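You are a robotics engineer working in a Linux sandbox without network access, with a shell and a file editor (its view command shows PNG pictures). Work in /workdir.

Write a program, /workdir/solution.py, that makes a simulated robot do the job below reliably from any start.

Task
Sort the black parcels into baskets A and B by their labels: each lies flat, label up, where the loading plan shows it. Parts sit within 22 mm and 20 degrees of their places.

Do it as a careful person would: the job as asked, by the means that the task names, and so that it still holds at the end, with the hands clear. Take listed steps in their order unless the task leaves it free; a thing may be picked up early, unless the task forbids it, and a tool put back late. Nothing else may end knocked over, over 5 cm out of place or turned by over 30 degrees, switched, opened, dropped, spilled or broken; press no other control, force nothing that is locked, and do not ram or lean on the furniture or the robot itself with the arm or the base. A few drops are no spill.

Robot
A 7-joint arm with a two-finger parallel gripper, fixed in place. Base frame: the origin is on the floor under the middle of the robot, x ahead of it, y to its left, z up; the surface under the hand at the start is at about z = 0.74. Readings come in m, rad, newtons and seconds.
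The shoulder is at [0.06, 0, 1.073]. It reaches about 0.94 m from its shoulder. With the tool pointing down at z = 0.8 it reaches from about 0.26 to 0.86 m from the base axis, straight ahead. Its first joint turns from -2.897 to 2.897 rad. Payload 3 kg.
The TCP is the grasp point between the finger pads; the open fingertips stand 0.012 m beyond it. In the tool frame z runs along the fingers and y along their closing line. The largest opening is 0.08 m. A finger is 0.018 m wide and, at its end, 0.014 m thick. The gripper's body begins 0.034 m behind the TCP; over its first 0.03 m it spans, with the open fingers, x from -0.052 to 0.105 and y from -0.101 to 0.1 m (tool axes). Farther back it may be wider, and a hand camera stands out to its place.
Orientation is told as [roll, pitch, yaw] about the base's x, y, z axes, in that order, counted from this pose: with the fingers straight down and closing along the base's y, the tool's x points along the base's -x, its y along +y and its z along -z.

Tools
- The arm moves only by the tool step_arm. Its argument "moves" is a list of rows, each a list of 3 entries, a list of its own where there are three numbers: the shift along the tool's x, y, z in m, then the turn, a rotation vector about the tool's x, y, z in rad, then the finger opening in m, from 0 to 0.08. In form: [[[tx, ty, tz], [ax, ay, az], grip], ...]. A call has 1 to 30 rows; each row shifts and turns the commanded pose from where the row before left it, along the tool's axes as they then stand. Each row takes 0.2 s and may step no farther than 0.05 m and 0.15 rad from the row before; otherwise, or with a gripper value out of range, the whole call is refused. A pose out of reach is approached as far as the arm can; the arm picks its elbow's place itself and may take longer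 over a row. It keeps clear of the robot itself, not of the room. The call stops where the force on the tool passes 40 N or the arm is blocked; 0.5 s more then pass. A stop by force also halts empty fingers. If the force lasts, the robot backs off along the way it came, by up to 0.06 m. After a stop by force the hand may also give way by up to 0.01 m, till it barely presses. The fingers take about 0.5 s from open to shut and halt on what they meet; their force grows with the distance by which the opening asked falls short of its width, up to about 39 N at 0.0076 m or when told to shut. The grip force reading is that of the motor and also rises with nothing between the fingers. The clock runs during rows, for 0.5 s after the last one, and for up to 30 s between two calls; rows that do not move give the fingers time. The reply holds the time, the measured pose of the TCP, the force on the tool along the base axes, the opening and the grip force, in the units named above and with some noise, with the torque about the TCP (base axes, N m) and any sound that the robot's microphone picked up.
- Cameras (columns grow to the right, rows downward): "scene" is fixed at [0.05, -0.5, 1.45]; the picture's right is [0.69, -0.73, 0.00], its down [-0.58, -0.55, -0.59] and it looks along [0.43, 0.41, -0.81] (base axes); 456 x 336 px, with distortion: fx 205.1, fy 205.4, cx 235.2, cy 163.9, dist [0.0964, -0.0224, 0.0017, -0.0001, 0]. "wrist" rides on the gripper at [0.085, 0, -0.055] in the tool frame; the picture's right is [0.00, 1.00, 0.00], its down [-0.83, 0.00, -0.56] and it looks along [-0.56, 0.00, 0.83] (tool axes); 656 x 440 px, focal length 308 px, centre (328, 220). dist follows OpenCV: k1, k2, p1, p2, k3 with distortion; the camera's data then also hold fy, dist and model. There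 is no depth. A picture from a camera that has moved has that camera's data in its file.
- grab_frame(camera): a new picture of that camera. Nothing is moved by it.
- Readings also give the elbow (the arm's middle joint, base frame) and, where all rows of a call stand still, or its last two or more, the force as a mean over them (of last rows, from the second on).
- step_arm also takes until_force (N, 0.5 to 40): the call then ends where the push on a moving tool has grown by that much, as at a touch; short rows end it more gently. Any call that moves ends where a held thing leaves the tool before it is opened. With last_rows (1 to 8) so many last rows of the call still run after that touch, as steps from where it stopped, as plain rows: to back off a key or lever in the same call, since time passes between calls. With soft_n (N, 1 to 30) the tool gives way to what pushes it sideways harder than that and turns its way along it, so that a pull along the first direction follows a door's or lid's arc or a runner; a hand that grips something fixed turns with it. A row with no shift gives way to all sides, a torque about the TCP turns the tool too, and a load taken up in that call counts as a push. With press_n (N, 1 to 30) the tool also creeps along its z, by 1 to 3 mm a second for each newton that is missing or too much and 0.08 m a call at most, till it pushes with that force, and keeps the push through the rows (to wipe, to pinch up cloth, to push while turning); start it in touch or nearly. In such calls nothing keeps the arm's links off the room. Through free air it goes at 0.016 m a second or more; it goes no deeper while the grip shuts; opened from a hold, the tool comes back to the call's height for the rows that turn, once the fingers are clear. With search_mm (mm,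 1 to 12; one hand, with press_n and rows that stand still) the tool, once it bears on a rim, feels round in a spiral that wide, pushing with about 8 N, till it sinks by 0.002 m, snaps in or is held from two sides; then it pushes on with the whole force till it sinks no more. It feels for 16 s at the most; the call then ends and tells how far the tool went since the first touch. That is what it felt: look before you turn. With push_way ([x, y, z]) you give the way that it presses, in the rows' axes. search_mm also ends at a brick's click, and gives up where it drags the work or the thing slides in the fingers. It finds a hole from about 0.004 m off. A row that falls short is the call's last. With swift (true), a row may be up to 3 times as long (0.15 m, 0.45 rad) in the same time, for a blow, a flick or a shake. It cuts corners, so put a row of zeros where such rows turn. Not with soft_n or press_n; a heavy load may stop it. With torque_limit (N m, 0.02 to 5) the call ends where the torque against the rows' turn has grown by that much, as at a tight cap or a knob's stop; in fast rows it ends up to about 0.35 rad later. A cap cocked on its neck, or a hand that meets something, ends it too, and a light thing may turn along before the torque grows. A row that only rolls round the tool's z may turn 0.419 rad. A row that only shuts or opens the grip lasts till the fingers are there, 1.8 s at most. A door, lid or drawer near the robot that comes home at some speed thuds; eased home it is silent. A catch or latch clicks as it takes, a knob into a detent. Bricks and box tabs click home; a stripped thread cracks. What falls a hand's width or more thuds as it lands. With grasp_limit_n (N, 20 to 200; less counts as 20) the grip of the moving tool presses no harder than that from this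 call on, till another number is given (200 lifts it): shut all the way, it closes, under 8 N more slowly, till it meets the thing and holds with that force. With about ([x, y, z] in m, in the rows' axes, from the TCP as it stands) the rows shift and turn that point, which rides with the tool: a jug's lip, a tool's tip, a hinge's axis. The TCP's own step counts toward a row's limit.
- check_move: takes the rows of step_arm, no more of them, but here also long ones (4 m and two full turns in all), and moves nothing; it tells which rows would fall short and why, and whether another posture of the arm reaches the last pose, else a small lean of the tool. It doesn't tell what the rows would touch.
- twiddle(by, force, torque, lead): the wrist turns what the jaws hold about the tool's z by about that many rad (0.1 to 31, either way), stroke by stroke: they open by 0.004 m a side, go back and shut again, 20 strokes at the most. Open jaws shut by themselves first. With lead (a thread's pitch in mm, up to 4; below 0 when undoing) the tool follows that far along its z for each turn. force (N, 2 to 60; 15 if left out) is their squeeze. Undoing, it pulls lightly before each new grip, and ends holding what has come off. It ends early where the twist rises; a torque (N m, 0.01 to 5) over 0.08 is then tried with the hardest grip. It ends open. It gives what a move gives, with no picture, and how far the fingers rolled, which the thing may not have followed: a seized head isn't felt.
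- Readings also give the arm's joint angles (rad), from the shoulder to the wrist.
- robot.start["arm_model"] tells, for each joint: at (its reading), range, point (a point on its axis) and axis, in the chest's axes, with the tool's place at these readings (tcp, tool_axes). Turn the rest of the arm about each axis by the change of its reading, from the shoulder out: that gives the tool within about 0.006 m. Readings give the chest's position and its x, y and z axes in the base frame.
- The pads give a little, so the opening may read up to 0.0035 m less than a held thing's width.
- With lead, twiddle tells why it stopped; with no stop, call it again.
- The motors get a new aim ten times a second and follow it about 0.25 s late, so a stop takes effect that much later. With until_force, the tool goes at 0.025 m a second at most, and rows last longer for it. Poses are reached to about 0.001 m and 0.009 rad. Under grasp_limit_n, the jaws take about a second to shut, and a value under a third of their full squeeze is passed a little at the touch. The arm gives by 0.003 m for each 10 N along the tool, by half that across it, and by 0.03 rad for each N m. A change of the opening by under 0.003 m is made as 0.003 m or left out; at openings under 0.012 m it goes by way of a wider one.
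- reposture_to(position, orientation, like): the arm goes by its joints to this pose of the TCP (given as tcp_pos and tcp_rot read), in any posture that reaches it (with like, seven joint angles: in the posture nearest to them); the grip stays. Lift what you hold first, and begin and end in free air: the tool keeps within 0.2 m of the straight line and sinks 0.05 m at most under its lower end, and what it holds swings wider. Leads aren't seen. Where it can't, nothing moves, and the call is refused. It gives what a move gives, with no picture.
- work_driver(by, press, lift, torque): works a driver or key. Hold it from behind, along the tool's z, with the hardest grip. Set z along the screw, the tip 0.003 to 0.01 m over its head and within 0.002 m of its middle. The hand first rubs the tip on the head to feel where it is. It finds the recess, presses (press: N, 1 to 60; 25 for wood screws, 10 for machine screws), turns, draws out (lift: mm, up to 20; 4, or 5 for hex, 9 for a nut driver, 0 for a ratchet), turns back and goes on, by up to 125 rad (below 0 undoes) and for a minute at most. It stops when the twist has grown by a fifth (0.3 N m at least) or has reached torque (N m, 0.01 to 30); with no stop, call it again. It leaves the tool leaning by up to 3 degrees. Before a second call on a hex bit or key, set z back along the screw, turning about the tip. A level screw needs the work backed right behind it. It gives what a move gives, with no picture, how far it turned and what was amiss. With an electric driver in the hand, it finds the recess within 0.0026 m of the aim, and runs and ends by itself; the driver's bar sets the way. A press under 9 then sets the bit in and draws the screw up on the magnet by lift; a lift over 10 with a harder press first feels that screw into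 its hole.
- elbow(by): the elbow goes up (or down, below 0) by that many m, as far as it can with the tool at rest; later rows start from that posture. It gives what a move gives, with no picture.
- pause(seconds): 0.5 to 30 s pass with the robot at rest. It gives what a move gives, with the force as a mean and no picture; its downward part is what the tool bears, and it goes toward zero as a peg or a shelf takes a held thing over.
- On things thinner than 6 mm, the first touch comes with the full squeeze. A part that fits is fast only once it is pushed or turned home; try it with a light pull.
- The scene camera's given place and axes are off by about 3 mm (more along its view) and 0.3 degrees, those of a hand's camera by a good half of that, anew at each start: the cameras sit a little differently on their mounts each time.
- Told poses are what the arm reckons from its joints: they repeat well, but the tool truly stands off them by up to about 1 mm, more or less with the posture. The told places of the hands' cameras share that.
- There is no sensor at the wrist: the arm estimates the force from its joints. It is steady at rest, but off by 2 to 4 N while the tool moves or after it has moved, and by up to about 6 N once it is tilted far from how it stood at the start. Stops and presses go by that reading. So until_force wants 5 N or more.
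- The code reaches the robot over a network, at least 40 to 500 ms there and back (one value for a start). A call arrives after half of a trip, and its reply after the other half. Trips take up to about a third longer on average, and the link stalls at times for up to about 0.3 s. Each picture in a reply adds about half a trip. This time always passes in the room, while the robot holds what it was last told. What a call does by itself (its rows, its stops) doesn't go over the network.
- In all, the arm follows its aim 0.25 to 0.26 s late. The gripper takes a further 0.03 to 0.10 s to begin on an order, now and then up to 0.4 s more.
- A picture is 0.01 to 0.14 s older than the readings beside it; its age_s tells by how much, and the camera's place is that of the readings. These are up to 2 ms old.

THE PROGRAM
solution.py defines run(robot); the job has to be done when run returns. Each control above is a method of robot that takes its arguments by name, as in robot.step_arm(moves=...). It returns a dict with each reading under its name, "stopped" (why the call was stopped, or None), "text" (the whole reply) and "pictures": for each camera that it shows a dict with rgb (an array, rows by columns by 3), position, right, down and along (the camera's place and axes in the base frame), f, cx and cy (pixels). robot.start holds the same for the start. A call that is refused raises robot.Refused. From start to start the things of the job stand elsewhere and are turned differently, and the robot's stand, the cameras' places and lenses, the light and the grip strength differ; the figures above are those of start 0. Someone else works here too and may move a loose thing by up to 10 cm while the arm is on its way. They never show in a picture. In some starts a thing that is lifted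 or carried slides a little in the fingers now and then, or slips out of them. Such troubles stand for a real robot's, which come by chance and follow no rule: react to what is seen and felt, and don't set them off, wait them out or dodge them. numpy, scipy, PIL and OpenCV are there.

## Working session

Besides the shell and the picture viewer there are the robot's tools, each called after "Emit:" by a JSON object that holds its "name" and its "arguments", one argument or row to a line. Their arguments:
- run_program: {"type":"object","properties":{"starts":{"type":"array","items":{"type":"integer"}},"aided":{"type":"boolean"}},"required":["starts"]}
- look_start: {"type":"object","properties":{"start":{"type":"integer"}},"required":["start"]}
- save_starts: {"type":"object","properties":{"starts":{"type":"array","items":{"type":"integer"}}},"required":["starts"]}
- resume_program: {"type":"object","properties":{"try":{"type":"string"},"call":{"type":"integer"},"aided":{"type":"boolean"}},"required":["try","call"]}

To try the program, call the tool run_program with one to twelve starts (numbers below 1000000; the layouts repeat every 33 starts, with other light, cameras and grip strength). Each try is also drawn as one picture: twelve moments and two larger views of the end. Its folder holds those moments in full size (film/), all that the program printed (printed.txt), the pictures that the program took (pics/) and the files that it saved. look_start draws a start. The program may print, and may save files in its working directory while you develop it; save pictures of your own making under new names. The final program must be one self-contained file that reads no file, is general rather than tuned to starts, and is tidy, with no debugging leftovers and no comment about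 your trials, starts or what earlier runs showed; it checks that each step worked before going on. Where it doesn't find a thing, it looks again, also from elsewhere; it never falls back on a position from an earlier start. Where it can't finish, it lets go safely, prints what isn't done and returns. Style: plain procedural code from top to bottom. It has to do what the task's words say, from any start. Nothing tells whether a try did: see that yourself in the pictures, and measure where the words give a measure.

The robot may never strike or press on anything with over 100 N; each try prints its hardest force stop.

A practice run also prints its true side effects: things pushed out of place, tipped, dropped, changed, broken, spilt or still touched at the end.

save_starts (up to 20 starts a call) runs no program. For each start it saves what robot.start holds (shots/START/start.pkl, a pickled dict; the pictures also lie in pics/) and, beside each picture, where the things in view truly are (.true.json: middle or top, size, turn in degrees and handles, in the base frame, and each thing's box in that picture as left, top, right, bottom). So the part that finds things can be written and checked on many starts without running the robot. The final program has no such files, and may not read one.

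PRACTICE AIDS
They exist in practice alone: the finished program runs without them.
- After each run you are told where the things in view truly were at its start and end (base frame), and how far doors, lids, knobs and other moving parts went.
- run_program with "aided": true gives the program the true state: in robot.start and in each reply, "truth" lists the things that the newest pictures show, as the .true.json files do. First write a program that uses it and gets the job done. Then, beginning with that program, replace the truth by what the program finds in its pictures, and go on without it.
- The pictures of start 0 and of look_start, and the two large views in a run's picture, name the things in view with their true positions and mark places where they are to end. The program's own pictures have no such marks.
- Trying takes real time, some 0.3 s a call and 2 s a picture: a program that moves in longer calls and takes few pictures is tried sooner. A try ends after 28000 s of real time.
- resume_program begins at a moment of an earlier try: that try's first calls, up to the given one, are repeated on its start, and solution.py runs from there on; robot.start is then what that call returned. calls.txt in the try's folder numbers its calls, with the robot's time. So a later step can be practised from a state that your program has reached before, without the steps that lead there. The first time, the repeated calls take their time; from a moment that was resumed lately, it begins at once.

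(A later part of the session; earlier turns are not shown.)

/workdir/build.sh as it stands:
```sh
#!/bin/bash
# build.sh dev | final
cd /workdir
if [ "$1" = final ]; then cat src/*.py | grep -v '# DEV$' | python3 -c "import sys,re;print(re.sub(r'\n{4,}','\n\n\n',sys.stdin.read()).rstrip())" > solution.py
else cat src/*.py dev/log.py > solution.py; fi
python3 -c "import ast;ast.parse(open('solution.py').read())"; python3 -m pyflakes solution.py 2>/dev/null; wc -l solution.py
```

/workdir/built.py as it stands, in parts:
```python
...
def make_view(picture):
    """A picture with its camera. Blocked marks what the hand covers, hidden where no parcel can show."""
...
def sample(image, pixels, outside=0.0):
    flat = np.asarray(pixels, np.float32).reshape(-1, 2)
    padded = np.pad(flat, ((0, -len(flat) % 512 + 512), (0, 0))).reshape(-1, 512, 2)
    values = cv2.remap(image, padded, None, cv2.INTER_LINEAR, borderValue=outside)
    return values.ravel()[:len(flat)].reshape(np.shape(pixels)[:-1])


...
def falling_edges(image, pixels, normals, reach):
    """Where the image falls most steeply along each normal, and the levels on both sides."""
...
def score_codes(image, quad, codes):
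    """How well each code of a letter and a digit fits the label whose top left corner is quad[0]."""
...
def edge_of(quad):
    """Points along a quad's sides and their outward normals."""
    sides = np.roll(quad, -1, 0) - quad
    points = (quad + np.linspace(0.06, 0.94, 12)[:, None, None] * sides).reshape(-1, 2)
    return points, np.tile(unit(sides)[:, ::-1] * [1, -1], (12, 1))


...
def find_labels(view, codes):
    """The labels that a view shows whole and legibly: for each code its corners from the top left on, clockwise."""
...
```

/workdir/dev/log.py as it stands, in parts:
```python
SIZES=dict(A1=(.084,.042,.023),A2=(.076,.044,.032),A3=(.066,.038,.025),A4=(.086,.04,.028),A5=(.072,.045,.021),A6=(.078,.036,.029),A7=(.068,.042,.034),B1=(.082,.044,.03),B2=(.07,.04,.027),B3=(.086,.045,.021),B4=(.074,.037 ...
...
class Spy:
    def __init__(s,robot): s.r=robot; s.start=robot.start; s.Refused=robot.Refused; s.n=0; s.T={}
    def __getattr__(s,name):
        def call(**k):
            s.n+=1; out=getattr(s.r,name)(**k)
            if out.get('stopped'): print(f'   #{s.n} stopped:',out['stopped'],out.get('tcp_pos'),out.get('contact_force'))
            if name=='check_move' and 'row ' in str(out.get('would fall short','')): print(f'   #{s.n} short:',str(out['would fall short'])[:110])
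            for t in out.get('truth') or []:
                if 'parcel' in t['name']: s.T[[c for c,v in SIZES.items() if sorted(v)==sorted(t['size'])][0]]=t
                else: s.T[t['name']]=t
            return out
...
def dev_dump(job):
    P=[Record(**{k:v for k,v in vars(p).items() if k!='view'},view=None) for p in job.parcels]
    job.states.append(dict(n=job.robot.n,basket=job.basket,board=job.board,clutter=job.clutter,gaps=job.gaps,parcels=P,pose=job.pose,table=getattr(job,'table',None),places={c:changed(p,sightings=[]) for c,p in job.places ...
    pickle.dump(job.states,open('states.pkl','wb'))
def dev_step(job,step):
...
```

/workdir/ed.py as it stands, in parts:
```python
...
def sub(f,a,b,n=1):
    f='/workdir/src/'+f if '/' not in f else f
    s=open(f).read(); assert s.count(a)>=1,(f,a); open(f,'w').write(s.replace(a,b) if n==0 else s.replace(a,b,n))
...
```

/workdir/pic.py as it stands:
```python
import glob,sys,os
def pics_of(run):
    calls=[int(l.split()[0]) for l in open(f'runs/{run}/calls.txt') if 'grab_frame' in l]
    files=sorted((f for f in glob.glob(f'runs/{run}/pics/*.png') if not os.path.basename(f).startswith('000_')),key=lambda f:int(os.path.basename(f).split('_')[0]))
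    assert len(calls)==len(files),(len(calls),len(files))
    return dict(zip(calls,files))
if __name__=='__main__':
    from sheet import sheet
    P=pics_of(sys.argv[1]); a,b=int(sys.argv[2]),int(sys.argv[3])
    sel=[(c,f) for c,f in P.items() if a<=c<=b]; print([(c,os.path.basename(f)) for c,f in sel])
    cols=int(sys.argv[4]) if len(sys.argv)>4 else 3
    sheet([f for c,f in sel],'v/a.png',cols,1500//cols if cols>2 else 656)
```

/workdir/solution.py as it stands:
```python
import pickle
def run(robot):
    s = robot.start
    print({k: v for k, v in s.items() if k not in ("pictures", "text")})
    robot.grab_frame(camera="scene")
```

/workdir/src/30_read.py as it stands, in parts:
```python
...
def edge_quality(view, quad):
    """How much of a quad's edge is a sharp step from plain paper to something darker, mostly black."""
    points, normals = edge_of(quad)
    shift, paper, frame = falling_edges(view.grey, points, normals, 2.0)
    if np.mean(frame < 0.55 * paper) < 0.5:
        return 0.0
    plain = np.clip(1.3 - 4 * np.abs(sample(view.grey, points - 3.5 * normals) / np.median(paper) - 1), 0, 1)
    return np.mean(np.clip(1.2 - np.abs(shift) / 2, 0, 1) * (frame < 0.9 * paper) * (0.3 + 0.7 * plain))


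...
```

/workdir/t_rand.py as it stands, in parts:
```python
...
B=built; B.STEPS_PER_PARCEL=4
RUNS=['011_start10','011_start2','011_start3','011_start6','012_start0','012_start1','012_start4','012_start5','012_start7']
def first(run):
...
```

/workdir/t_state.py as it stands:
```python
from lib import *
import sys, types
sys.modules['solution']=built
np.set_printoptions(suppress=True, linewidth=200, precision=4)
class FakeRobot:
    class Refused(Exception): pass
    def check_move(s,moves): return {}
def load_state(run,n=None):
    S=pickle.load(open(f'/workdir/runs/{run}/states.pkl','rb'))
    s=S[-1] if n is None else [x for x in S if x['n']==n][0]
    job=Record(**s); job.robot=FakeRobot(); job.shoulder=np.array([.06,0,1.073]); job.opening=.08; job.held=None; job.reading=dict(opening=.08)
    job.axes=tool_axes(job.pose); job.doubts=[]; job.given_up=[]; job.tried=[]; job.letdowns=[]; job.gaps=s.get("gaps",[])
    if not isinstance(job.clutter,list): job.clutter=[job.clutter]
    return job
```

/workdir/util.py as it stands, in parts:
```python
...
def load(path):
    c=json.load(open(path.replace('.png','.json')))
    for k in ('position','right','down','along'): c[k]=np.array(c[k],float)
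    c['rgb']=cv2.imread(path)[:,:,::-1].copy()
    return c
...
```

```bash
cd /workdir && python3 pic.py 015_start7 60 68 2; cp v/a.png v/b.png; python3 pic.py 015_start7 300 309 2; python3 -c "
from PIL import Image
a=Image.open('v/b.png');b=Image.open('v/a.png');c=Image.new('RGB',(max(a.width,b.width),a.height+b.height));c.paste(a,(0,0));c.paste(b,(0,a.height));c.save('v/a.png')"; cat t_a4.py; sed -n 1,40p t_fit.py
```

```text
[(67, '084_wrist.png')]
[(308, '351_wrist.png')]
from t_fit import *
run='015_start1'; job=load_state(run,3185); P=pics_of(run); F=[f for c,f in P.items() if 3185<c<3214]; ims=[]
for f in F:
    v=view_at(job,f); note_view(job,v); L=find_labels(v,list(job.places)); print(f,list(L),[(p.code,(to_basket(job,p.centre)*1e3).round().tolist()) for p in job.parcels if p.code in('A4','B4')]); im=v.rgb.copy()
    for c,q in L.items(): cv2.polylines(im,[np.int32(q)],True,(255,0,0)); cv2.putText(im,c,tuple(np.int32(q[0])),0,.5,(255,255,0))
    ims.append(im)
ims=ims[4:]
cv2.imwrite('v/a.png',np.vstack([np.hstack(ims[:2]),np.hstack(ims[2:4])])[...,::-1])
# replays survey and inspect views through the dark parcel fit
from t_state import *
from pic import pics_of
import time, multiprocessing as mp, io, contextlib
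def view_at(job,f,opening=.08):
    p=load(f); x=-.83*p['down']-.56*p['along']; job.axes=np.column_stack([unit(x),p['right'],np.cross(unit(x),p['right'])])
    job.pose=np.r_[p['position']-job.axes@CAMERA_ON_TOOL,0,0]; job.reading=dict(opening=opening)
    job.robot.grab_frame=lambda camera:dict(pictures=dict(wrist=p))
    v=take_view(job); v.rgb=p['rgb']; return v
def overlay(job,views,parcel,size=250):
    out=[]
    for v in views:
        im=v.rgb.copy(); sg=evidence(job,v,parcel)[0]
        im=np.uint8(np.clip(im*1.3+np.dstack([(sg==1)*50,(sg==-.2)*50,(sg==0)*70]),0,255))
        px=project(v,corners_of(parcel))
        for a in range(8):
            for b in (1,2,4):
                if a&b==0: cv2.line(im,tuple(np.int32(px[a]*16)),tuple(np.int32(px[a|b]*16)),(255,255,0),1,cv2.LINE_AA,4)
        cv2.polylines(im,[np.int32(project(v,label_corners(parcel,.66*parcel.size[:2])))],True,(0,255,255),1)
        c=np.int32(np.clip(px.mean(0),0,[655,439])); im=np.pad(im,((90,90),(90,90),(0,0)))[c[1]:c[1]+180,c[0]:c[0]+180]
        out.append(cv2.resize(im,(size,size)))
    return np.hstack(out+[np.zeros_like(out[0])]*(4-len(out)))
def fresh(run,n=None):
    job=load_state(run,n)
    for p in job.places.values(): p.measures=np.zeros((0,4))
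    return job
def survey(run):
    cv2.setNumThreads(1); out=io.StringIO(); ims=[]
    with contextlib.redirect_stdout(out):
        S=pickle.load(open(f'runs/{run}/states.pkl','rb')); job=fresh(run,S[0]['n']); old=[p for p in job.parcels if not p.code]; nc=len(job.clutter)
        [setattr(p,'label',None) or p.size.__setitem__(2,.027) for p in job.places.values()]; job.parcels=[]; job.clutter=np.zeros((0,3)); F=[f for c,f in pics_of(run).items() if c<=S[0]['n']][-8:]; t=time.time()
        for part in (F,):
            V=[view_at(job,f) for f in part]
            for v in V: note_view(job,v)
            n=len(job.parcels); note_all(job,V); note_clutter(job,V)
            ims+=[overlay(job,V[:4] if to_basket(job,p.centre)[0]<0 else V[4:],p) for p in job.parcels[n:]]
        print(run,len(job.parcels),'clutter',nc,len(job.clutter),np.round([to_basket(job,job.clutter).min(0)[:2],to_basket(job,job.clutter).max(0)[:2]],2).tolist(),'H',[round((p.size[2]-SIZES[c][2])*1e3) for c,p in job.places.items()],round(time.time()-t),'old',[((to_basket(job,p.centre)*1e3).round().tolist(),round(wrap(heading(p.axes[:,0])-job.basket[2],180))) for p in old],'new yaw',[round(wrap(heading(p.axes[:,0])-job.basket[2],180)) for p in job.parcels if not p.code])
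    return out.getvalue(),ims
if __name__=='__main__':
    with mp.Pool(2) as p: R=p.map(survey,sys.argv[1:],1)
```

View /workdir/v/a.png

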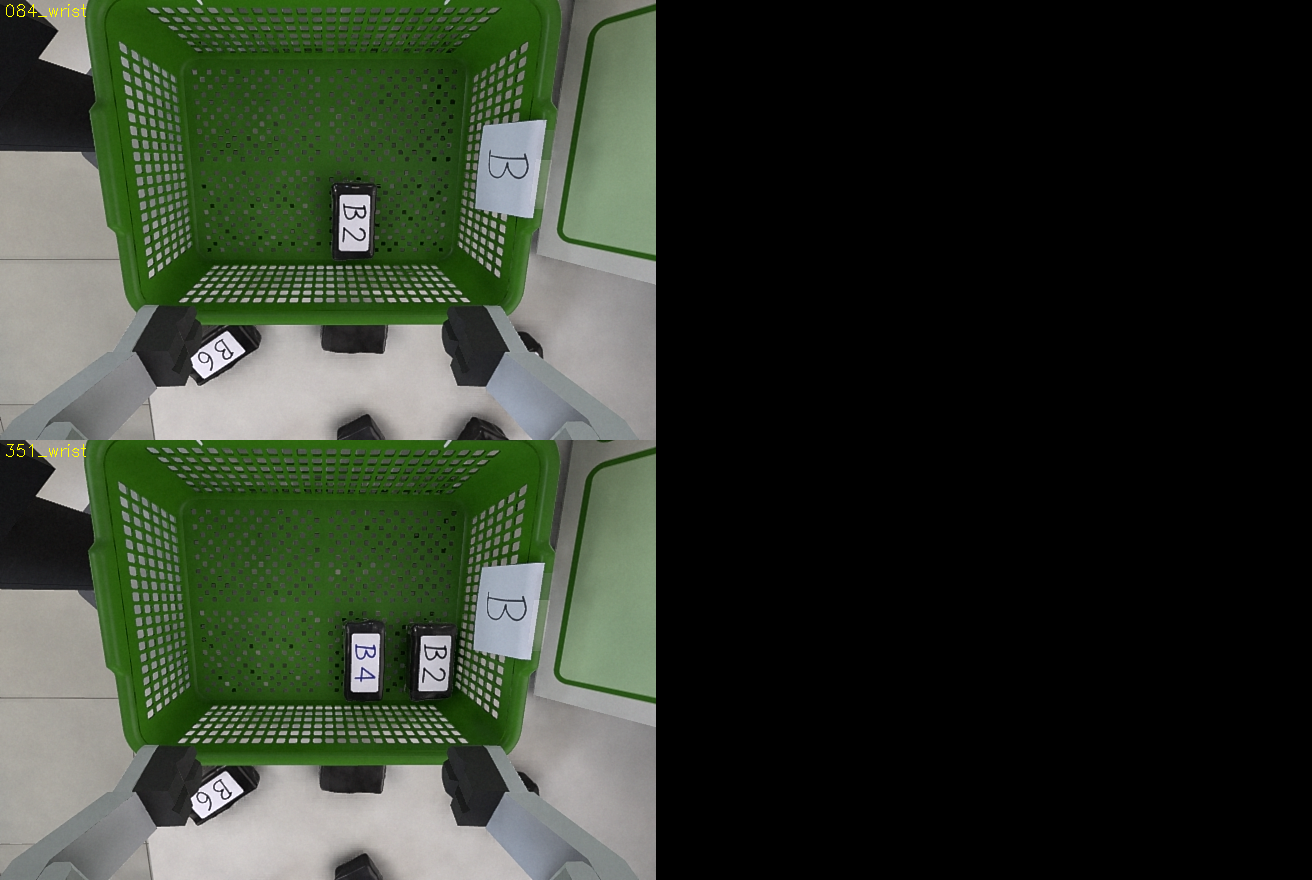

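```bash
cd /workdir && ./build.sh dev && cat > t_green.py <<'E'
from t_fit import *
def work(a):
    cv2.setNumThreads(1)
    run,f=a; v=make_view(load(f)); out=[]
    for c,q in find_labels(v,list(SIZES)).items():
        p,n=edge_of(q); h=sample(v.hue,p+2.5*n); s=np.array([score_codes(v.grey,q,[c])])
        out.append((round(float(np.median(h)),2),round(float(np.mean(h>.26)),2),c,round(float(s.max()),2),f,int(cv2.contourArea(np.float32(q)))))
    return out
if __name__=='__main__':
    jobs=[(r,f) for r in ('015_start7','015_start4','015_start6','012_start0','012_start5') for f in list(pics_of(r).values())[5::2]]
    with mp.Pool(2) as p: R=sum(p.map(work,jobs,4),[])
    R.sort(reverse=True); print(len(jobs),len(R)); [print(r) for r in R[:25]]
    print(np.percentile([r[0] for r in R],[50,90,99]), np.percentile([r[3] for r in R],[0,1,5,50]))
E
OMP_NUM_THREADS=1 python3 t_green.py
```

```text
1812 solution.py
272 873
(0.29, 0.67, 'B1', 0.81, 'runs/015_start7/pics/102_wrist.png', 4163)
(0.29, 0.58, 'A1', 0.76, 'runs/015_start7/pics/143_wrist.png', 4769)
(0.26, 0.56, 'B1', 0.74, 'runs/015_start7/pics/094_wrist.png', 5837)
(0.21, 0.4, 'A7', 0.88, 'runs/015_start7/pics/821_wrist.png', 2414)
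(0.2, 0.12, 'B5', 0.81, 'runs/015_start6/pics/710_wrist.png', 1190)
(0.19, 0.42, 'B1', 0.87, 'runs/012_start5/pics/768_wrist.png', 815)
(0.18, 0.1, 'B5', 0.79, 'runs/015_start6/pics/750_wrist.png', 1200)
(0.16, 0.27, 'B5', 0.81, 'runs/012_start5/pics/768_wrist.png', 878)
(0.15, 0.4, 'B1', 0.85, 'runs/015_start4/pics/839_wrist.png', 950)
(0.15, 0.0, 'A7', 0.96, 'runs/015_start7/pics/1082_wrist.png', 565)
(0.15, 0.0, 'A7', 0.92, 'runs/015_start7/pics/034_wrist.png', 629)
(0.14, 0.0, 'A7', 0.93, 'runs/015_start6/pics/020_wrist.png', 658)
(0.13, 0.25, 'B5', 0.82, 'runs/012_start0/pics/855_wrist.png', 922)
(0.13, 0.0, 'A7', 0.93, 'runs/015_start7/pics/130_wrist.png', 717)
(0.13, 0.0, 'A7', 0.91, 'runs/012_start5/pics/018_wrist.png', 517)
(0.13, 0.0, 'A7', 0.91, 'runs/012_start0/pics/019_wrist.png', 550)
(0.13, 0.0, 'A7', 0.9, 'runs/015_start7/pics/020_wrist.png', 569)
(0.13, 0.0, 'A3', 0.91, 'runs/015_start6/pics/020_wrist.png', 712)
(0.13, 0.0, 'A3', 0.9, 'runs/012_start0/pics/019_wrist.png', 587)
(0.12, 0.46, 'A2', 0.88, 'runs/015_start4/pics/852_wrist.png', 889)
(0.12, 0.27, 'B5', 0.83, 'runs/015_start7/pics/857_wrist.png', 1204)
(0.12, 0.23, 'A7', 0.87, 'runs/012_start5/pics/702_wrist.png', 3810)
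(0.12, 0.15, 'A7', 0.87, 'runs/012_start5/pics/762_wrist.png', 1737)
(0.12, 0.1, 'A7', 0.88, 'runs/012_start5/pics/750_wrist.png', 2179)
(0.12, 0.08, 'A4', 0.82, 'runs/015_start7/pics/1082_wrist.png', 870)
[0.   0.07 0.15] [0.74 0.76 0.79 0.87]
```

```bash
cd /workdir && cat > t_green.py <<'E'
from t_fit import *
def work(a):
    cv2.setNumThreads(1)
    run,f=a; v=make_view(load(f)); out=[]
    for c,q in find_labels(v,list(SIZES)).items():
        p,n=edge_of(q); h=sample(v.hue,p+2.5*n); s=np.array([score_codes(v.grey,q,[c])]); shift,paper,frame=falling_edges(v.grey,p,n,2.0)
        out.append((round(float(np.mean((frame<.55*paper)&(h<.2))),2),round(float(np.mean((frame<.55*paper))),2),c,round(float(s.max()),2),f,int(cv2.contourArea(np.float32(q)))))
    return out
if __name__=='__main__':
    jobs=[(r,f) for r in ('015_start7','015_start4','015_start6','012_start0','012_start5') for f in list(pics_of(r).values())[5::]]
    with mp.Pool(2) as p: R=sum(p.map(work,jobs,4),[])
    R.sort(); print(len(jobs),len(R)); [print(r) for r in R[:30]]
E
OMP_NUM_THREADS=1 python3 t_green.py
```

```text
541 1742
(0.08, 0.56, 'B1', 0.74, 'runs/015_start7/pics/094_wrist.png', 5837)
(0.1, 0.6, 'B3', 0.75, 'runs/015_start7/pics/351_wrist.png', 5782)
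(0.15, 0.79, 'B1', 0.81, 'runs/015_start7/pics/102_wrist.png', 4163)
(0.15, 0.92, 'A1', 0.76, 'runs/015_start7/pics/143_wrist.png', 4769)
(0.35, 0.94, 'A7', 0.85, 'runs/015_start6/pics/593_wrist.png', 2014)
(0.42, 0.96, 'B1', 0.85, 'runs/015_start6/pics/753_wrist.png', 936)
(0.44, 0.94, 'A7', 0.88, 'runs/015_start7/pics/821_wrist.png', 2414)
(0.46, 0.9, 'B1', 0.87, 'runs/012_start5/pics/768_wrist.png', 815)
(0.46, 0.96, 'B1', 0.86, 'runs/015_start7/pics/1112_wrist.png', 892)
(0.48, 0.75, 'B2', 0.86, 'runs/015_start4/pics/098_wrist.png', 1031)
(0.48, 0.75, 'B2', 0.87, 'runs/015_start4/pics/371_wrist.png', 1017)
(0.48, 0.96, 'A2', 0.87, 'runs/015_start7/pics/1124_wrist.png', 942)
(0.5, 0.5, 'A6', 0.79, 'runs/015_start4/pics/407_wrist.png', 885)
(0.5, 0.5, 'A6', 0.94, 'runs/015_start6/pics/024_wrist.png', 635)
(0.5, 0.5, 'A6', 0.95, 'runs/015_start4/pics/024_wrist.png', 701)
(0.5, 0.5, 'A6', 0.95, 'runs/015_start6/pics/020_wrist.png', 685)
(0.5, 0.5, 'A6', 0.96, 'runs/012_start0/pics/019_wrist.png', 591)
(0.5, 0.5, 'A6', 0.96, 'runs/015_start4/pics/021_wrist.png', 480)
(0.5, 0.5, 'A7', 0.76, 'runs/012_start5/pics/393_wrist.png', 1218)
(0.5, 0.5, 'A7', 0.76, 'runs/012_start5/pics/419_wrist.png', 1229)
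(0.5, 0.5, 'A7', 0.76, 'runs/012_start5/pics/431_wrist.png', 1208)
(0.5, 0.5, 'A7', 0.88, 'runs/015_start7/pics/185_wrist.png', 1694)
(0.5, 0.94, 'A2', 0.86, 'runs/012_start0/pics/845_wrist.png', 971)
(0.5, 0.96, 'A2', 0.88, 'runs/015_start4/pics/852_wrist.png', 889)
(0.5, 0.98, 'B1', 0.85, 'runs/015_start4/pics/839_wrist.png', 950)
(0.5, 1.0, 'B5', 0.81, 'runs/015_start6/pics/710_wrist.png', 1190)
(0.52, 0.52, 'A6', 0.96, 'runs/015_start7/pics/020_wrist.png', 648)
(0.52, 0.52, 'A7', 0.87, 'runs/012_start5/pics/047_wrist.png', 667)
(0.52, 0.85, 'B5', 0.8, 'runs/015_start7/pics/981_wrist.png', 977)
(0.52, 0.92, 'A7', 0.86, 'runs/015_start6/pics/368_wrist.png', 2285)
```

```bash
cd /workdir && python3 - <<'E'
from ed import *
sub('src/30_read.py','''    if np.mean(frame < 0.55 * paper) < 0.5:
        return 0.0
''','''    dark, green = frame < 0.55 * paper, sample(view.hue, points + 2.5 * normals) > 0.2
    if dark.mean() < 0.5 or (dark & ~green).mean() < 0.25:
        return 0.0
''')
sub('dev/log.py',"s.n=0; s.T={}","s.n=0; s.T={}; s.J=[]")
sub('dev/log.py',"            for t in out.get('truth')","            if name=='step_arm':\n                s.J.append((s.n,out['t'],out['tcp_pos'],out['tcp_rot'],out['joint angles'],out['opening']))\n                for key in out:\n                    if 'leant' in key: print(f'   #{s.n} LEANT',key)\n            for t in out.get('truth')")
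sub('dev/log.py',"    pickle.dump(job.states,open('states.pkl','wb'))","    pickle.dump(job.states,open('states.pkl','wb')); pickle.dump(job.robot.J,open('joints.pkl','wb'))")
E
cat ed.py; ./build.sh dev; cat t_rand.py
```

```text
import re
def sub(f,a,b,n=1):
    f='/workdir/src/'+f if '/' not in f else f
    s=open(f).read(); assert s.count(a)>=1,(f,a); open(f,'w').write(s.replace(a,b) if n==0 else s.replace(a,b,n))
def repl(f,name,new):
    f='/workdir/src/'+f
    s=open(f).read(); m=re.search(r'^def '+name+r'\(.*?(?=^def |^# ---|^[A-Z_, ]+ = |\Z)',s,re.S|re.M); assert m,name
    open(f,'w').write(s[:m.start()]+new.strip('\n')+('\n\n\n' if m.end()<len(s) else '\n')+s[m.end():] if new.strip() else s[:m.start()]+s[m.end():])
1817 solution.py
# dry run of the whole loading loop on random layouts, with perfect sight and no physics
from t_state import *
import time, io, contextlib, multiprocessing as mp
from collections import Counter
B=built; B.STEPS_PER_PARCEL=4
RUNS=['011_start10','011_start2','011_start3','011_start6','012_start0','012_start1','012_start4','012_start5','012_start7']
def first(run):
    S=pickle.load(open(f'runs/{run}/states.pkl','rb')); return load_state(run,S[0]['n'])
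BASE=[first(r) for r in RUNS]
SPOTS={c:[] for c in CODES}
for j in BASE:
    for p in j.parcels:
        uv=to_basket(j,p.centre)[:2]
        if abs(uv[0])<.6 and -.2<uv[1]<.4: SPOTS[p.code or ('A3' if uv[0]>0 else 'B4')].append(uv)
def mk(job,code,uv,yaw,state='up'):
    size=np.array(SIZES[code]); R=turned(job.basket[2]+yaw)
    R=R@dict(up=np.eye(3),down=np.diag([1,-1,-1.]),side=Rotation.from_euler('x',90,degrees=True).as_matrix(),end=Rotation.from_euler('y',90,degrees=True).as_matrix())[state]
    p=Record(code=code if state=='up' else None,true=code,centre=from_basket(job,[*uv,0.]),axes=R,size=size,view=None)
    p.centre[2]=ground_at(job,p.centre)+half_height(p); return p
def layout(seed,wild):
    rng=np.random.default_rng(seed); job=first(RUNS[seed%len(RUNS)]); job.parcels=[]
    for c in CODES: job.places[c].size=np.array(SIZES[c])
    for c in rng.permutation(CODES):
        for k in range(500):
            uv=SPOTS[c][rng.integers(len(SPOTS[c]))]+rng.uniform(-1,1,2)*(.025+k*.0003)
            st='down' if c in('A3','B4') else 'up'
            if wild and rng.random()<.25: st=rng.choice(['down','side','end'])
            p=mk(job,str(c),uv,rng.uniform(-180,180),st)
            if np.linalg.norm(p.centre[:2])<.93 and uv[1]>-.16 and uv[0]<.51 and parcel_clearance(obstacles(job),p)>(.004 if wild else .012) and not in_basket(job,p.centre): break
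        job.parcels.append(p)
    job.table=outline_table(job); return job
def move(job,path,step=.04,**k):
    for a,b in zip([job.pose,*path],path):
        job.rows+=len(between(a,b,step,7))+1
        if not in_reach(job,b): job.reading['stopped']='reach'; return False
    job.pose=np.array(path[-1]); job.axes=tool_axes(job.pose); job.reading['stopped']=None; return True
def feel_towards(job,pose):
    who=sys._getframe(1).f_code.co_name
    left={'put_down':.004,'drag':.008}.get(who,0)
    move(job,[raised(pose,pose[2]+left)]); job.reading['stopped']='touch' if left else None; return left
def set_fingers(job,o):
    job.opening=o; f=sys._getframe(1)
    job.reading['opening']=f.f_locals['grip'].width if f.f_code.co_name=='pick_up' and o==0 else o
def note_view(job,view):
    for p in job.parcels:
        if label_up(p): p.view=view; p.code=p.true
def look_again(job,p):
    set_fingers(job,WIDEST)
    if in_basket(job,p.centre): v=B.view_from(job, from_basket(job, [np.sign(to_basket(job,p.centre)[0]) * BASKET_PITCH / 2, 0, BASKET_FLOOR]), job.pose[3], 22, 0.3)
    else: v=B.view_from(job,p.centre,job.pose[3],25,.24)
    note_view(job,v)
def push(job,step):
    p=step.parcel; pl=job.places[p.code]; B.travel(job,raised(step.poses[0],BASKET_TOP+.005))
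    p.centre=from_basket(job,[to_basket(job,p.centre)[0],np.sign(pl.v)*push_aim(job,p),p.centre[2]])
def dev_step(job,step):
    if step is None: return
    p=step.parcel; name=step.action.__name__
    if name=='carry' and step.grip.turn: name='turn'
    job.log.append(name); uv=lambda q:(to_basket(job,q[:3])*1e3).round()
    if name!='push': print(name,p.true,uv(p.centre),round(wrap(heading(p.axes[:,0])-job.basket[2])),'r',np.linalg.norm(p.centre[:2]).round(2),'|',[(*uv(q).astype(int).tolist(),round(wrap(q[3]-job.basket[2])),round(q[4])) for q in step.poses])
for n,f in dict(move=move,feel_towards=feel_towards,set_fingers=set_fingers,note_view=note_view,look_again=look_again,push=push,dev_step=dev_step,
    take_view=lambda j:object(),refit_dark_parcel=lambda *a:True,check_load=lambda j:None,inspect=lambda *a,**k:None,search=lambda *a,**k:None,check_baskets=lambda *a,**k:None).items(): setattr(B,n,f)
def simulate(job):
    job.log=[]; job.rows=0; job.left=[]; out=io.StringIO(); t=time.time()
    with contextlib.redirect_stdout(out): B.load_baskets(job)
    left=[(p.true,(to_basket(job,p.centre)[:2]*1e3).round().tolist(),round(wrap(heading(p.axes[:,0])-job.basket[2])),round(float(np.linalg.norm(p.centre[:2])),2),p.axes[2].round(1).tolist()) for p in job.parcels if not at_home(job,p)]
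    c=Counter(job.log); c['mishap']=out.getvalue().count('Trying again')
    return left,{k:v for k,v in c.items() if v and k not in('push',)},round(time.time()-t),out.getvalue()
def one(a):
    cv2.setNumThreads(1); r=simulate(layout(*a)); print(a[0],RUNS[a[0]%len(RUNS)][4:],*r[:3],flush=True); return r
def draw(job,f='v/a.png'):
    im=np.full((700,1400,3),255,np.uint8); px=lambda P:np.int32((to_basket(job,P)[...,:2]*[1000,-1000]+[700,450]))
    J=changed(job,parcels=[])
    for q in px(obstacles(J)): cv2.circle(im,tuple(q),1,(0,140,0),-1)
    for p in job.parcels:
        cv2.polylines(im,[cv2.convexHull(px(corners_of(p)))],True,(0,0,0),2); cv2.putText(im,p.code or getattr(p,'true','?').lower(),tuple(px(p.centre)+[-12,5]),0,.55,(0,0,255),1)
    cv2.polylines(im,[px(at_height(job.table[:,0].astype(float),0))],True,(255,0,0),1)
    for r in (.8,.86): cv2.circle(im,tuple(px(np.zeros(3))),int(r*1000),(200,200,200),1)
    cv2.imwrite(f,im)
if __name__=='__main__':
    wild=sys.argv[1]=='w'
    if len(sys.argv)==3:
        job=layout(int(sys.argv[2]),wild); draw(job); r=simulate(job); print(r[3],*r[:3]); draw(job,'v/b.png')
    else:
        with mp.Pool(2) as p: R=p.map(one,[(s,wild) for s in range(int(sys.argv[2]),int(sys.argv[3]))],1)
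        print('failed',sum(bool(r[0]) for r in R),'of',len(R))
```

Emit:
{"name": "run_program", "arguments": {
  "starts": [1,3,8,9]
}}

```text
start 1: the program ran to its end; ended at 1248 s after 780 calls; force stops 0; side effects: none; picture: runs/017_start1/film.png
truly, at the start (base frame, m): 
truly, at the end (base frame, m): route parcel middle [0.288, 0.548, 0.755], turned -44.0 degrees; route parcel middle [0.357, 0.482, 0.759], turned -44.0 degrees; route parcel middle [0.241, 0.494, 0.756], turned -43.0 degrees; route parcel middle [0.307, 0.43, 0.757], turned -43.0 degrees; route parcel middle [0.195, 0.451, 0.754], turned -44.0 degrees; route parcel middle [0.262, 0.385, 0.758], turned -43.0 degrees; route parcel middle [0.152, 0.41, 0.76], turned -44.0 degrees; route parcel middle [0.464, 0.377, 0.758], turned -43.0 degrees; route parcel middle [0.534, 0.312, 0.757], turned -43.0 degrees; route parcel middle [0.417, 0.326, 0.754], turned -43.0 degrees; route parcel middle [0.492, 0.27, 0.756], turned -43.0 degrees; route parcel middle [0.373, 0.278, 0.759], turned -43.0 degrees; route parcel middle [0.449, 0.221, 0.755], turned -44.0 degrees; double basket middle [0.345, 0.359, 0.785], turned -44.0 degrees; loading plan middle [0.623, 0.56, 0.873], turned -39.0 degrees
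truly, parts that move: brown mailer right inner wall turns from 90 (shut) to 0 (open) degrees: 0 at the start, 0 to 0 on the way, 0 at the end
ize [73. 37. 27.] | [(-399, 24, 756, -108, 0), (170, 27, 759, 0, 0)]
in hand: no label
hover rim [ 0.4 -0.5  0. ] 0.82
   #640 stopped: stopped in row 17: the force on the tool changed by as much as was asked; the commanded pose now lies on the row's line, as far along as the tool got [0.4847, 0.2608, 0.7588] [2.0, 1.3, 2.0]
== #648 t=1043 cpu=55 n=13 push B4 [169.  26. 756.] yaw -1 up [0. 0. 1.] size [73. 37. 27.] | [(169, -15, 759, 0, 0), (169, 5, 759, 0, 0)]
== #660 t=1062 cpu=56 n=13 carry A4 [-470.  181.  753.] yaw 11 up [0. 0. 1.] size [86. 39. 27.] | [(-470, 181, 759, 11, 18), (-375, 50, 759, 41, 18)]
replan
== #665 t=1070 cpu=57 n=13 carry A4 [-470.  182.  753.] yaw 11 up [0. 0. 1.] size [86. 39. 27.] | [(-460, 184, 759, 11, 18), (-368, 57, 759, 41, 18)]
   #675 stopped: stopped in row 6: the held thing left the tool; the commanded pose is now the measured one [0.1281, 0.7358, 0.8106] [3.4, 3.6, 0.3]
Trying again: a move ended early (stopped in row 6: the held thing left the tool; the commanded pose is now the measured one).
== #688 t=1099 cpu=59 n=13 stow A4 [-422.  161.  753.] yaw 25 up [0. 0. 1.] size [86. 39. 26.] | [(-422, 161, 756, 25, 0), (-75, 27, 759, 0, 0)]
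in hand: no label
hover rim [ 0.9 -1.6 -0.3] 0.55
   #702 stopped: stopped in row 17: the force on the tool changed by as much as was asked; the commanded pose now lies on the row's line, as far along as the tool got [0.3073, 0.4296, 0.7588] [1.6, -1.3, 1.8]
== #710 t=1135 cpu=62 n=13 carry B6 [328. -95. 752.] yaw 10 up [0. 0. 1.] size [80. 42. 25.] | [(328, -95, 756, -170, 0), (375, -25, 756, -170, 0)]
   #722 stopped: stopped in row 9: the force on the tool changed by as much as was asked; the commanded pose now lies on the row's line, as far along as the tool got [0.6004, 0.0817, 0.7562] [1.4, 0.5, 0.4]
== #730 t=1167 cpu=63 n=13 stow B6 [375. -25. 752.] yaw 10 up [0. 0. 1.] size [80. 42. 25.] | [(375, -25, 756, 10, 0), (169, -28, 759, 0, 0)]
in hand: no label
hover rim [-0.6 -1.6  0.2] 0.81
   #745 stopped: stopped in row 17: the force on the tool changed by as much as was asked; the commanded pose now lies on the row's line, as far along as the tool got [0.4487, 0.2208, 0.7596] [1.3, -0.6, 1.3]
== #752 t=1204 cpu=65 n=13 check
== #776 t=1240 cpu=72 n=13 check
END # 780 t 1247.8 cpu 72
A1 -2,2,-0 | A2 -1,1,-0 | A3 0,-6,0 | A4 -1,-8,1 | A5 -3,-5,-1 | A6 -3,-5,1 | A7 -6,0,-0 | B1 -1,-1,0 | B2 -0,1,1 | B3 -0,-6,0 | B4 -2,5,1 | B5 1,-7,1 | B6 2,4,-0 | 
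All parcels are in their places.

start 3: the program ran to its end; ended at 1016 s after 652 calls; force stops 0; side effects: none; picture: runs/017_start3/film.png
truly, at the start (base frame, m): route parcel middle [0.748, 0.073, 0.752], turned 97.0 degrees; route parcel middle [0.14, 0.541, 0.756], turned -39.0 degrees; route parcel middle [0.604, 0.105, 0.753], turned 17.0 degrees; route parcel middle [0.063, 0.752, 0.754], turned 65.0 degrees; route parcel middle [0.633, -0.06, 0.751], turned -107.0 degrees; route parcel middle [0.248, 0.728, 0.755], turned 1.0 degrees; route parcel middle [0.769, 0.301, 0.757], turned 38.0 degrees; route parcel middle [-0.007, 0.558, 0.755], turned 3.0 degrees; route parcel middle [0.05, 0.464, 0.754], turned -5.0 degrees; route parcel middle [0.689, 0.21, 0.75], turned 52.0 degrees; route parcel middle [0.087, 0.654, 0.753], turned 80.0 degrees; route parcel middle [0.197, 0.626, 0.755], turned -73.0 degrees; route parcel middle [0.535, 0.033, 0.752], turned 122.0 degrees; double basket middle [0.375, 0.332, 0.785], turned -45.0 degrees; loading plan middle [0.631, 0.585, 0.873], turned -46.0 degrees
truly, at the end (base frame, m): route parcel middle [0.323, 0.519, 0.755], turned -45.0 degrees; route parcel middle [0.388, 0.454, 0.759], turned -44.0 degrees; route parcel middle [0.272, 0.471, 0.756], turned -45.0 degrees; route parcel middle [0.341, 0.403, 0.757], turned -44.0 degrees; route parcel middle [0.226, 0.425, 0.754], turned -45.0 degrees; route parcel middle [0.294, 0.357, 0.758], turned -44.0 degrees; route parcel middle [0.185, 0.382, 0.76], turned -45.0 degrees; route parcel middle [0.494, 0.345, 0.758], turned -45.0 degrees; route parcel middle [0.563, 0.281, 0.757], turned -44.0 degrees; route parcel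 middle [0.442, 0.302, 0.754], turned -42.0 degrees; route parcel middle [0.515, 0.231, 0.756], turned -45.0 degrees; route parcel middle [0.4, 0.25, 0.759], turned -45.0 degrees; route parcel middle [0.471, 0.184, 0.755], turned -45.0 degrees; double basket middle [0.375, 0.333, 0.785], turned -45.0 degrees; loading plan middle [0.631, 0.585, 0.873], turned -46.0 degrees
truly, parts that move: brown mailer right inner wall turns from 90 (shut) to 0 (open) degrees: 0 at the start, 0 to 0 on the way, 0 at the end
 2.3 -1.7 -0.1] 5.7 [-0.3  0.1  0.4] [0.31 0.34 0.78 0.87]
   #522 stopped: stopped in row 9: the force on the tool changed by as much as was asked; the commanded pose now lies on the row's line, as far along as the tool got [0.6008, 0.0158, 0.759] [-1.6, -4.5, -1.0]
== #530 t=825 cpu=43 n=13 stow A3 [378. -50. 754.] yaw -58 up [0. 0. 1.] size [63. 36. 27.] | [(378, -50, 756, 122, 0), (-170, 27, 759, -180, 0)]
in hand [-1.3 -1.2 -0.3] -0.1
hover rim [-0.2 -0.1 -0.1] 1.0
   #545 stopped: stopped in row 17: the force on the tool changed by as much as was asked; the commanded pose now lies on the row's line, as far along as the tool got [0.2711, 0.4705, 0.7594] [-3.1, -1.6, 0.3]
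== #553 t=862 cpu=46 n=13 drag A4 [-517.   78.  753.] yaw 110 up [0. 0. 1.] size [85. 39. 26.] | [(-517, 78, 778, 45, 0), (-450, 96, 778, 45, 0)]
   #560 stopped: stopped in row 7: the force on the tool changed by as much as was asked; the commanded pose now lies on the row's line, as far along as the tool got [0.0636, 0.752, 0.7793] [-3.5, -1.1, -0.8]
== #567 t=884 cpu=47 n=13 stow A4 [-451.   95.  753.] yaw 110 up [0. 0. 1.] size [85. 39. 26.] | [(-451, 95, 756, 110, 0), (-75, 27, 759, 0, 0)]
in hand: no label
hover rim [ 2.  -1.8 -1.1] 0.67
   #581 stopped: stopped in row 17: the force on the tool changed by as much as was asked; the commanded pose now lies on the row's line, as far along as the tool got [0.3409, 0.4021, 0.7596] [-2.9, -1.2, 0.0]
== #589 t=916 cpu=55 n=13 drag B3 [308. 133. 750.] yaw 97 up [0. 0. 1.] size [86. 45. 21.] | [(308, 133, 773, 165, 0), (358, 133, 773, 165, 0)]
   #596 stopped: stopped in row 8: the force on the tool changed by as much as was asked; the commanded pose now lies on the row's line, as far along as the tool got [0.6882, 0.2089, 0.7726] [-1.1, -1.6, 1.8]
== #603 t=944 cpu=56 n=13 stow B3 [360. 134. 750.] yaw 97 up [0. 0. 1.] size [86. 45. 21.] | [(359, 144, 756, -83, 0), (85, 26, 759, -180, 0)]
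in hand [ 8.7 -2.3  4.3] 2.5
hover rim [-2.9  0.7  0.1] 1.0
   #617 stopped: stopped in row 17: the force on the tool changed by as much as was asked; the commanded pose now lies on the row's line, as far along as the tool got [0.448, 0.2959, 0.7593] [-1.3, -4.1, -0.8]
== #624 t=977 cpu=59 n=13 check
== #648 t=1010 cpu=65 n=13 check
END # 652 t 1016.4 cpu 65
A1 3,-2,0 | A2 -0,-2,2 | A3 -1,-6,0 | A4 2,-6,1 | A5 -2,-7,-0 | A6 1,-7,1 | A7 0,-2,-0 | B1 1,-4,0 | B2 -0,-1,1 | B3 -6,-6,3 | B4 1,-6,-0 | B5 0,-8,0 | B6 3,-6,0 | 
All parcels are in their places.

start 8: the program ran to its end; ended at 1175 s after 709 calls; force stops 0; side effects: none; picture: runs/017_start8/film.png
truly, at the start (base frame, m): route parcel middle [0.833, 0.139, 0.752], turned 51.0 degrees; route parcel middle [0.141, 0.57, 0.756], turned -14.0 degrees; route parcel middle [0.623, 0.17, 0.753], turned 32.0 degrees; route parcel middle [0.123, 0.769, 0.754], turned 16.0 degrees; route parcel middle [0.624, 0.032, 0.751], turned -33.0 degrees; route parcel middle [0.321, 0.758, 0.755], turned -132.0 degrees; route parcel middle [0.776, 0.28, 0.757], turned 38.0 degrees; route parcel middle [-0.037, 0.612, 0.755], turned 124.0 degrees; route parcel middle [0.053, 0.522, 0.754], turned -94.0 degrees; route parcel middle [0.735, 0.072, 0.75], turned 107.0 degrees; route parcel middle [0.052, 0.662, 0.753], turned 37.0 degrees; route parcel middle [0.261, 0.655, 0.755], turned 134.0 degrees; route parcel middle [0.531, 0.077, 0.752], turned 43.0 degrees; double basket middle [0.41, 0.368, 0.785], turned -45.0 degrees; loading plan middle [0.585, 0.594, 0.873], turned -47.0 degrees
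truly, at the end (base frame, m): route parcel middle [0.358, 0.556, 0.755], turned -45.0 degrees; route parcel middle [0.425, 0.489, 0.759], turned -45.0 degrees; route parcel middle [0.319, 0.512, 0.756], turned -45.0 degrees; route parcel middle [0.377, 0.452, 0.757], turned -45.0 degrees; route parcel middle [0.271, 0.467, 0.754], turned -45.0 degrees; route parcel middle [0.339, 0.401, 0.758], turned -45.0 degrees; route parcel middle [0.221, 0.42, 0.76], turned -45.0 degrees; route parcel middle [0.534, 0.379, 0.758], turned -45.0 degrees; route parcel middle [0.598, 0.317, 0.757], turned -44.0 degrees; route parcel middle [0.484, 0.335, 0.754], turned -45.0 degrees; route parcel middle [0.557, 0.273, 0.756], turned -44.0 degrees; route parcel middle [0.437, 0.287, 0.759], turned -44.0 degrees; route parcel middle [0.511, 0.228, 0.755], turned -45.0 degrees; double basket middle [0.41, 0.368, 0.785], turned -45.0 degrees; loading plan middle [0.585, 0.594, 0.873], turned -47.0 degrees
truly, parts that move: brown mailer right inner wall turns from 90 (shut) to 0 (open) degrees: 0 at the start, 0 to 0 on the way, 0 at the end
.005 m and 0.279 rad; another posture of
   #598 short: row 1, 2, 3, 4, 5, 6, 7, 8, 9 (row 1: the arm is stretched; short by 0.005 m and 0.279 rad; another posture of
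   #599 short: row 1, 2, 3, 4, 5, 6, 7, 8, 9, 10, 11, 12 (row 1: the arm is stretched; short by 0.006 m and 0.297 rad; anothe
   #600 short: row 1, 2, 3, 4, 5, 6, 7, 8, 9 (row 1: the arm is stretched; short by 0.006 m and 0.297 rad; another posture of
   #601 short: row 1, 2, 3, 4, 5, 6, 7 (row 1: the arm is stretched; short by 0.005 m and 0.279 rad; another posture of the a
   #602 short: row 1, 2, 3, 4, 5, 6 (row 1: the arm is stretched; short by 0.005 m and 0.279 rad; another posture of the arm 
== #603 t=994 cpu=50 n=13 carry A6 [-356.  184.  755.] yaw -87 up [0. 0. 1.] size [78. 35. 30.] | [(-356, 184, 756, 93, 0), (-375, 0, 756, 93, 0)]
   #614 stopped: stopped in row 9: the force on the tool changed by as much as was asked; the commanded pose now lies on the row's line, as far along as the tool got [0.1461, 0.6329, 0.7548] [1.6, -1.5, 1.7]
== #622 t=1026 cpu=52 n=13 stow A6 [-376.    2.  755.] yaw -87 up [0. 0. 1.] size [78. 35. 30.] | [(-376, 2, 756, -87, 0), (-75, -27, 759, 0, 0)]
in hand [ 2.  -0.2 -0.6] 0.3
hover rim [ 1.5 -1.8 -0.5] 0.5
   #638 stopped: stopped in row 17: the force on the tool changed by as much as was asked; the commanded pose now lies on the row's line, as far along as the tool got [0.3383, 0.3999, 0.7607] [2.4, -0.4, 1.0]
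== #646 t=1071 cpu=56 n=13 drag B6 [ 290. -121.  752.] yaw 89 up [0. 0. 1.] size [80. 43. 25.] | [(293, -123, 779, 135, -17), (363, -123, 779, 135, -17)]
   #653 stopped: stopped in row 7: the force on the tool changed by as much as was asked; the commanded pose now lies on the row's line, as far along as the tool got [0.5312, 0.0719, 0.7781] [0.8, -0.5, 0.2]
== #660 t=1097 cpu=57 n=13 stow B6 [ 360. -121.  752.] yaw 88 up [0. 0. 1.] size [80. 43. 25.] | [(360, -121, 756, 88, 0), (170, -28, 759, 0, 0)]
in hand [ 1.3  0.1 -0. ] 0.0
hover rim [-0.3  0.  -0.1] 1.0
   #674 stopped: stopped in row 17: the force on the tool changed by as much as was asked; the commanded pose now lies on the row's line, as far along as the tool got [0.5118, 0.2262, 0.7595] [0.6, -0.4, 2.2]
== #681 t=1130 cpu=59 n=13 check
== #705 t=1167 cpu=67 n=13 check
END # 709 t 1174.9 cpu 67
A1 -0,-0,1 | A2 -1,-0,1 | A3 2,6,0 | A4 -9,4,0 | A5 1,5,-0 | A6 1,6,0 | A7 -1,1,-0 | B1 4,-1,0 | B2 -1,0,1 | B3 0,-3,0 | B4 0,5,0 | B5 1,-5,1 | B6 1,5,-0 | 
All parcels are in their places.

start 9: the program ran to its end; ended at 1092 s after 630 calls; force stops 0; side effects: none; picture: runs/017_start9/film.png
truly, at the start (base frame, m): route parcel middle [0.587, -0.423, 0.752], turned -108.0 degrees; route parcel middle [0.43, 0.348, 0.756], turned 51.0 degrees; route parcel middle [0.562, -0.326, 0.753], turned -14.0 degrees; route parcel middle [0.603, 0.493, 0.754], turned -10.0 degrees; route parcel middle [0.337, -0.421, 0.751], turned -104.0 degrees; route parcel middle [0.764, 0.303, 0.755], turned -48.0 degrees; route parcel middle [0.666, -0.296, 0.757], turned -101.0 degrees; route parcel middle [0.334, 0.515, 0.755], turned -19.0 degrees; route parcel middle [0.326, 0.318, 0.754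], turned 132.0 degrees; route parcel middle [0.488, -0.457, 0.75], turned 127.0 degrees; route parcel middle [0.459, 0.472, 0.753], turned -15.0 degrees; route parcel middle [0.627, 0.319, 0.755], turned -150.0 degrees; route parcel middle [0.304, -0.283, 0.752], turned 105.0 degrees
truly, at the end (base frame, m): route parcel middle [0.545, 0.191, 0.755], turned -90.0 degrees; route parcel middle [0.545, 0.093, 0.759], turned -89.0 degrees; route parcel middle [0.477, 0.182, 0.756], turned -90.0 degrees; route parcel middle [0.476, 0.094, 0.757], turned -90.0 degrees; route parcel middle [0.411, 0.188, 0.754], turned -90.0 degrees; route parcel middle [0.409, 0.094, 0.758], turned -89.0 degrees; route parcel middle [0.353, 0.19, 0.76], turned -90.0 degrees; route parcel middle [0.544, -0.057, 0.758], turned -90.0 degrees; route parcel middle [0.545, -0.151, 0.757], turned -89.0 degrees; route parcel middle [0.487, -0.056, 0.754], turned -90.0 degrees; route parcel middle [0.486, -0.15, 0.756], turned -89.0 degrees; route parcel middle [0.42, -0.056, 0.759], turned -90.0 degrees; route parcel middle [0.42, -0.152, 0.755], turned -90.0 degrees; double basket middle [0.45, 0.02, 0.785], turned -90.0 degrees; loading plan middle [0.782, 0.012, 0.873], turned -86.0 degrees
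truly, parts that move: brown mailer right inner wall turns from 90 (shut) to 0 (open) degrees: 0 at the start, 0 to 0 on the way, 0 at the end
[(-375, 74, 756, 119, 0), (76, -29, 759, -180, 0)]
in hand: no label
hover rim [-0.1  3.1  0. ] 0.48
   #477 stopped: stopped in row 17: the force on the tool changed by as much as was asked; the commanded pose now lies on the row's line, as far along as the tool got [0.4202, -0.0564, 0.7589] [-1.9, -1.1, 0.2]
== #485 t=828 cpu=40 n=13 carry B2 [-299. -123.  754.] yaw -138 up [0. 0. 1.] size [70. 40. 29.] | [(-306, -130, 756, 42, 0), (-382, 18, 756, 42, 0)]
   #496 stopped: stopped in row 9: the force on the tool changed by as much as was asked; the commanded pose now lies on the row's line, as far along as the tool got [0.4668, 0.4023, 0.7562] [1.0, 1.4, 3.3]
== #504 t=861 cpu=41 n=13 stow B2 [-375.   24.  754.] yaw -138 up [0. 0. 1.] size [70. 40. 28.] | [(-375, 24, 756, -138, 0), (170, 27, 759, 0, 0)]
in hand: no label
hover rim [-0.3 -0.5 -0.2] 0.75
   #520 stopped: stopped in row 17: the force on the tool changed by as much as was asked; the commanded pose now lies on the row's line, as far along as the tool got [0.4757, -0.1504, 0.7592] [-0.8, -1.9, 2.4]
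== #528 t=906 cpu=43 n=13 push B2 [171.  26. 757.] yaw 0 up [0. 0. 1.] size [70. 40. 28.] | [(170, -27, 759, 0, 0), (170, 27, 759, 0, 0), (170, -1, 759, 0, 0), (170, 27, 759, 0, 0)]
== #543 t=933 cpu=44 n=13 stow B4 [-474. -124.  754.] yaw -105 up [0. 0. 1.] size [74. 37. 28.] | [(-474, -124, 756, -105, 0), (170, 27, 759, 0, 0)]
in hand: no label
hover rim [-0.2 -1.3 -0.1] 0.81
   #559 stopped: stopped in row 17: the force on the tool changed by as much as was asked; the commanded pose now lies on the row's line, as far along as the tool got [0.4769, -0.1494, 0.7596] [0.0, -1.2, 1.5]
== #567 t=981 cpu=46 n=13 push B4 [170.  27. 756.] yaw 0 up [0. 0. 1.] size [74. 37. 27.] | [(170, -14, 759, 0, 0), (170, 4, 759, 0, 0)]
== #579 t=1001 cpu=47 n=13 stow B6 [ 303. -146.  753.] yaw -164 up [0. 0. 1.] size [81. 43. 26.] | [(313, -143, 756, -164, 0), (160, -29, 759, 0, 0)]
in hand: no label
hover rim [-0.5 -1.4  0.2] 0.81
   #595 stopped: stopped in row 17: the force on the tool changed by as much as was asked; the commanded pose now lies on the row's line, as far along as the tool got [0.4203, -0.1398, 0.7593] [1.7, 0.4, 0.2]
== #602 t=1045 cpu=49 n=13 check
== #626 t=1084 cpu=55 n=13 check
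END # 630 t 1091.4 cpu 55
A1 -2,-0,0 | A2 2,-0,1 | A3 6,-4,0 | A4 0,-5,0 | A5 0,-6,0 | A6 1,-8,1 | A7 -2,-0,-0 | B1 2,-2,-0 | B2 1,-1,1 | B3 -0,5,0 | B4 -1,4,1 | B5 -0,2,0 | B6 2,2,-0 | 
All parcels are in their places.
```

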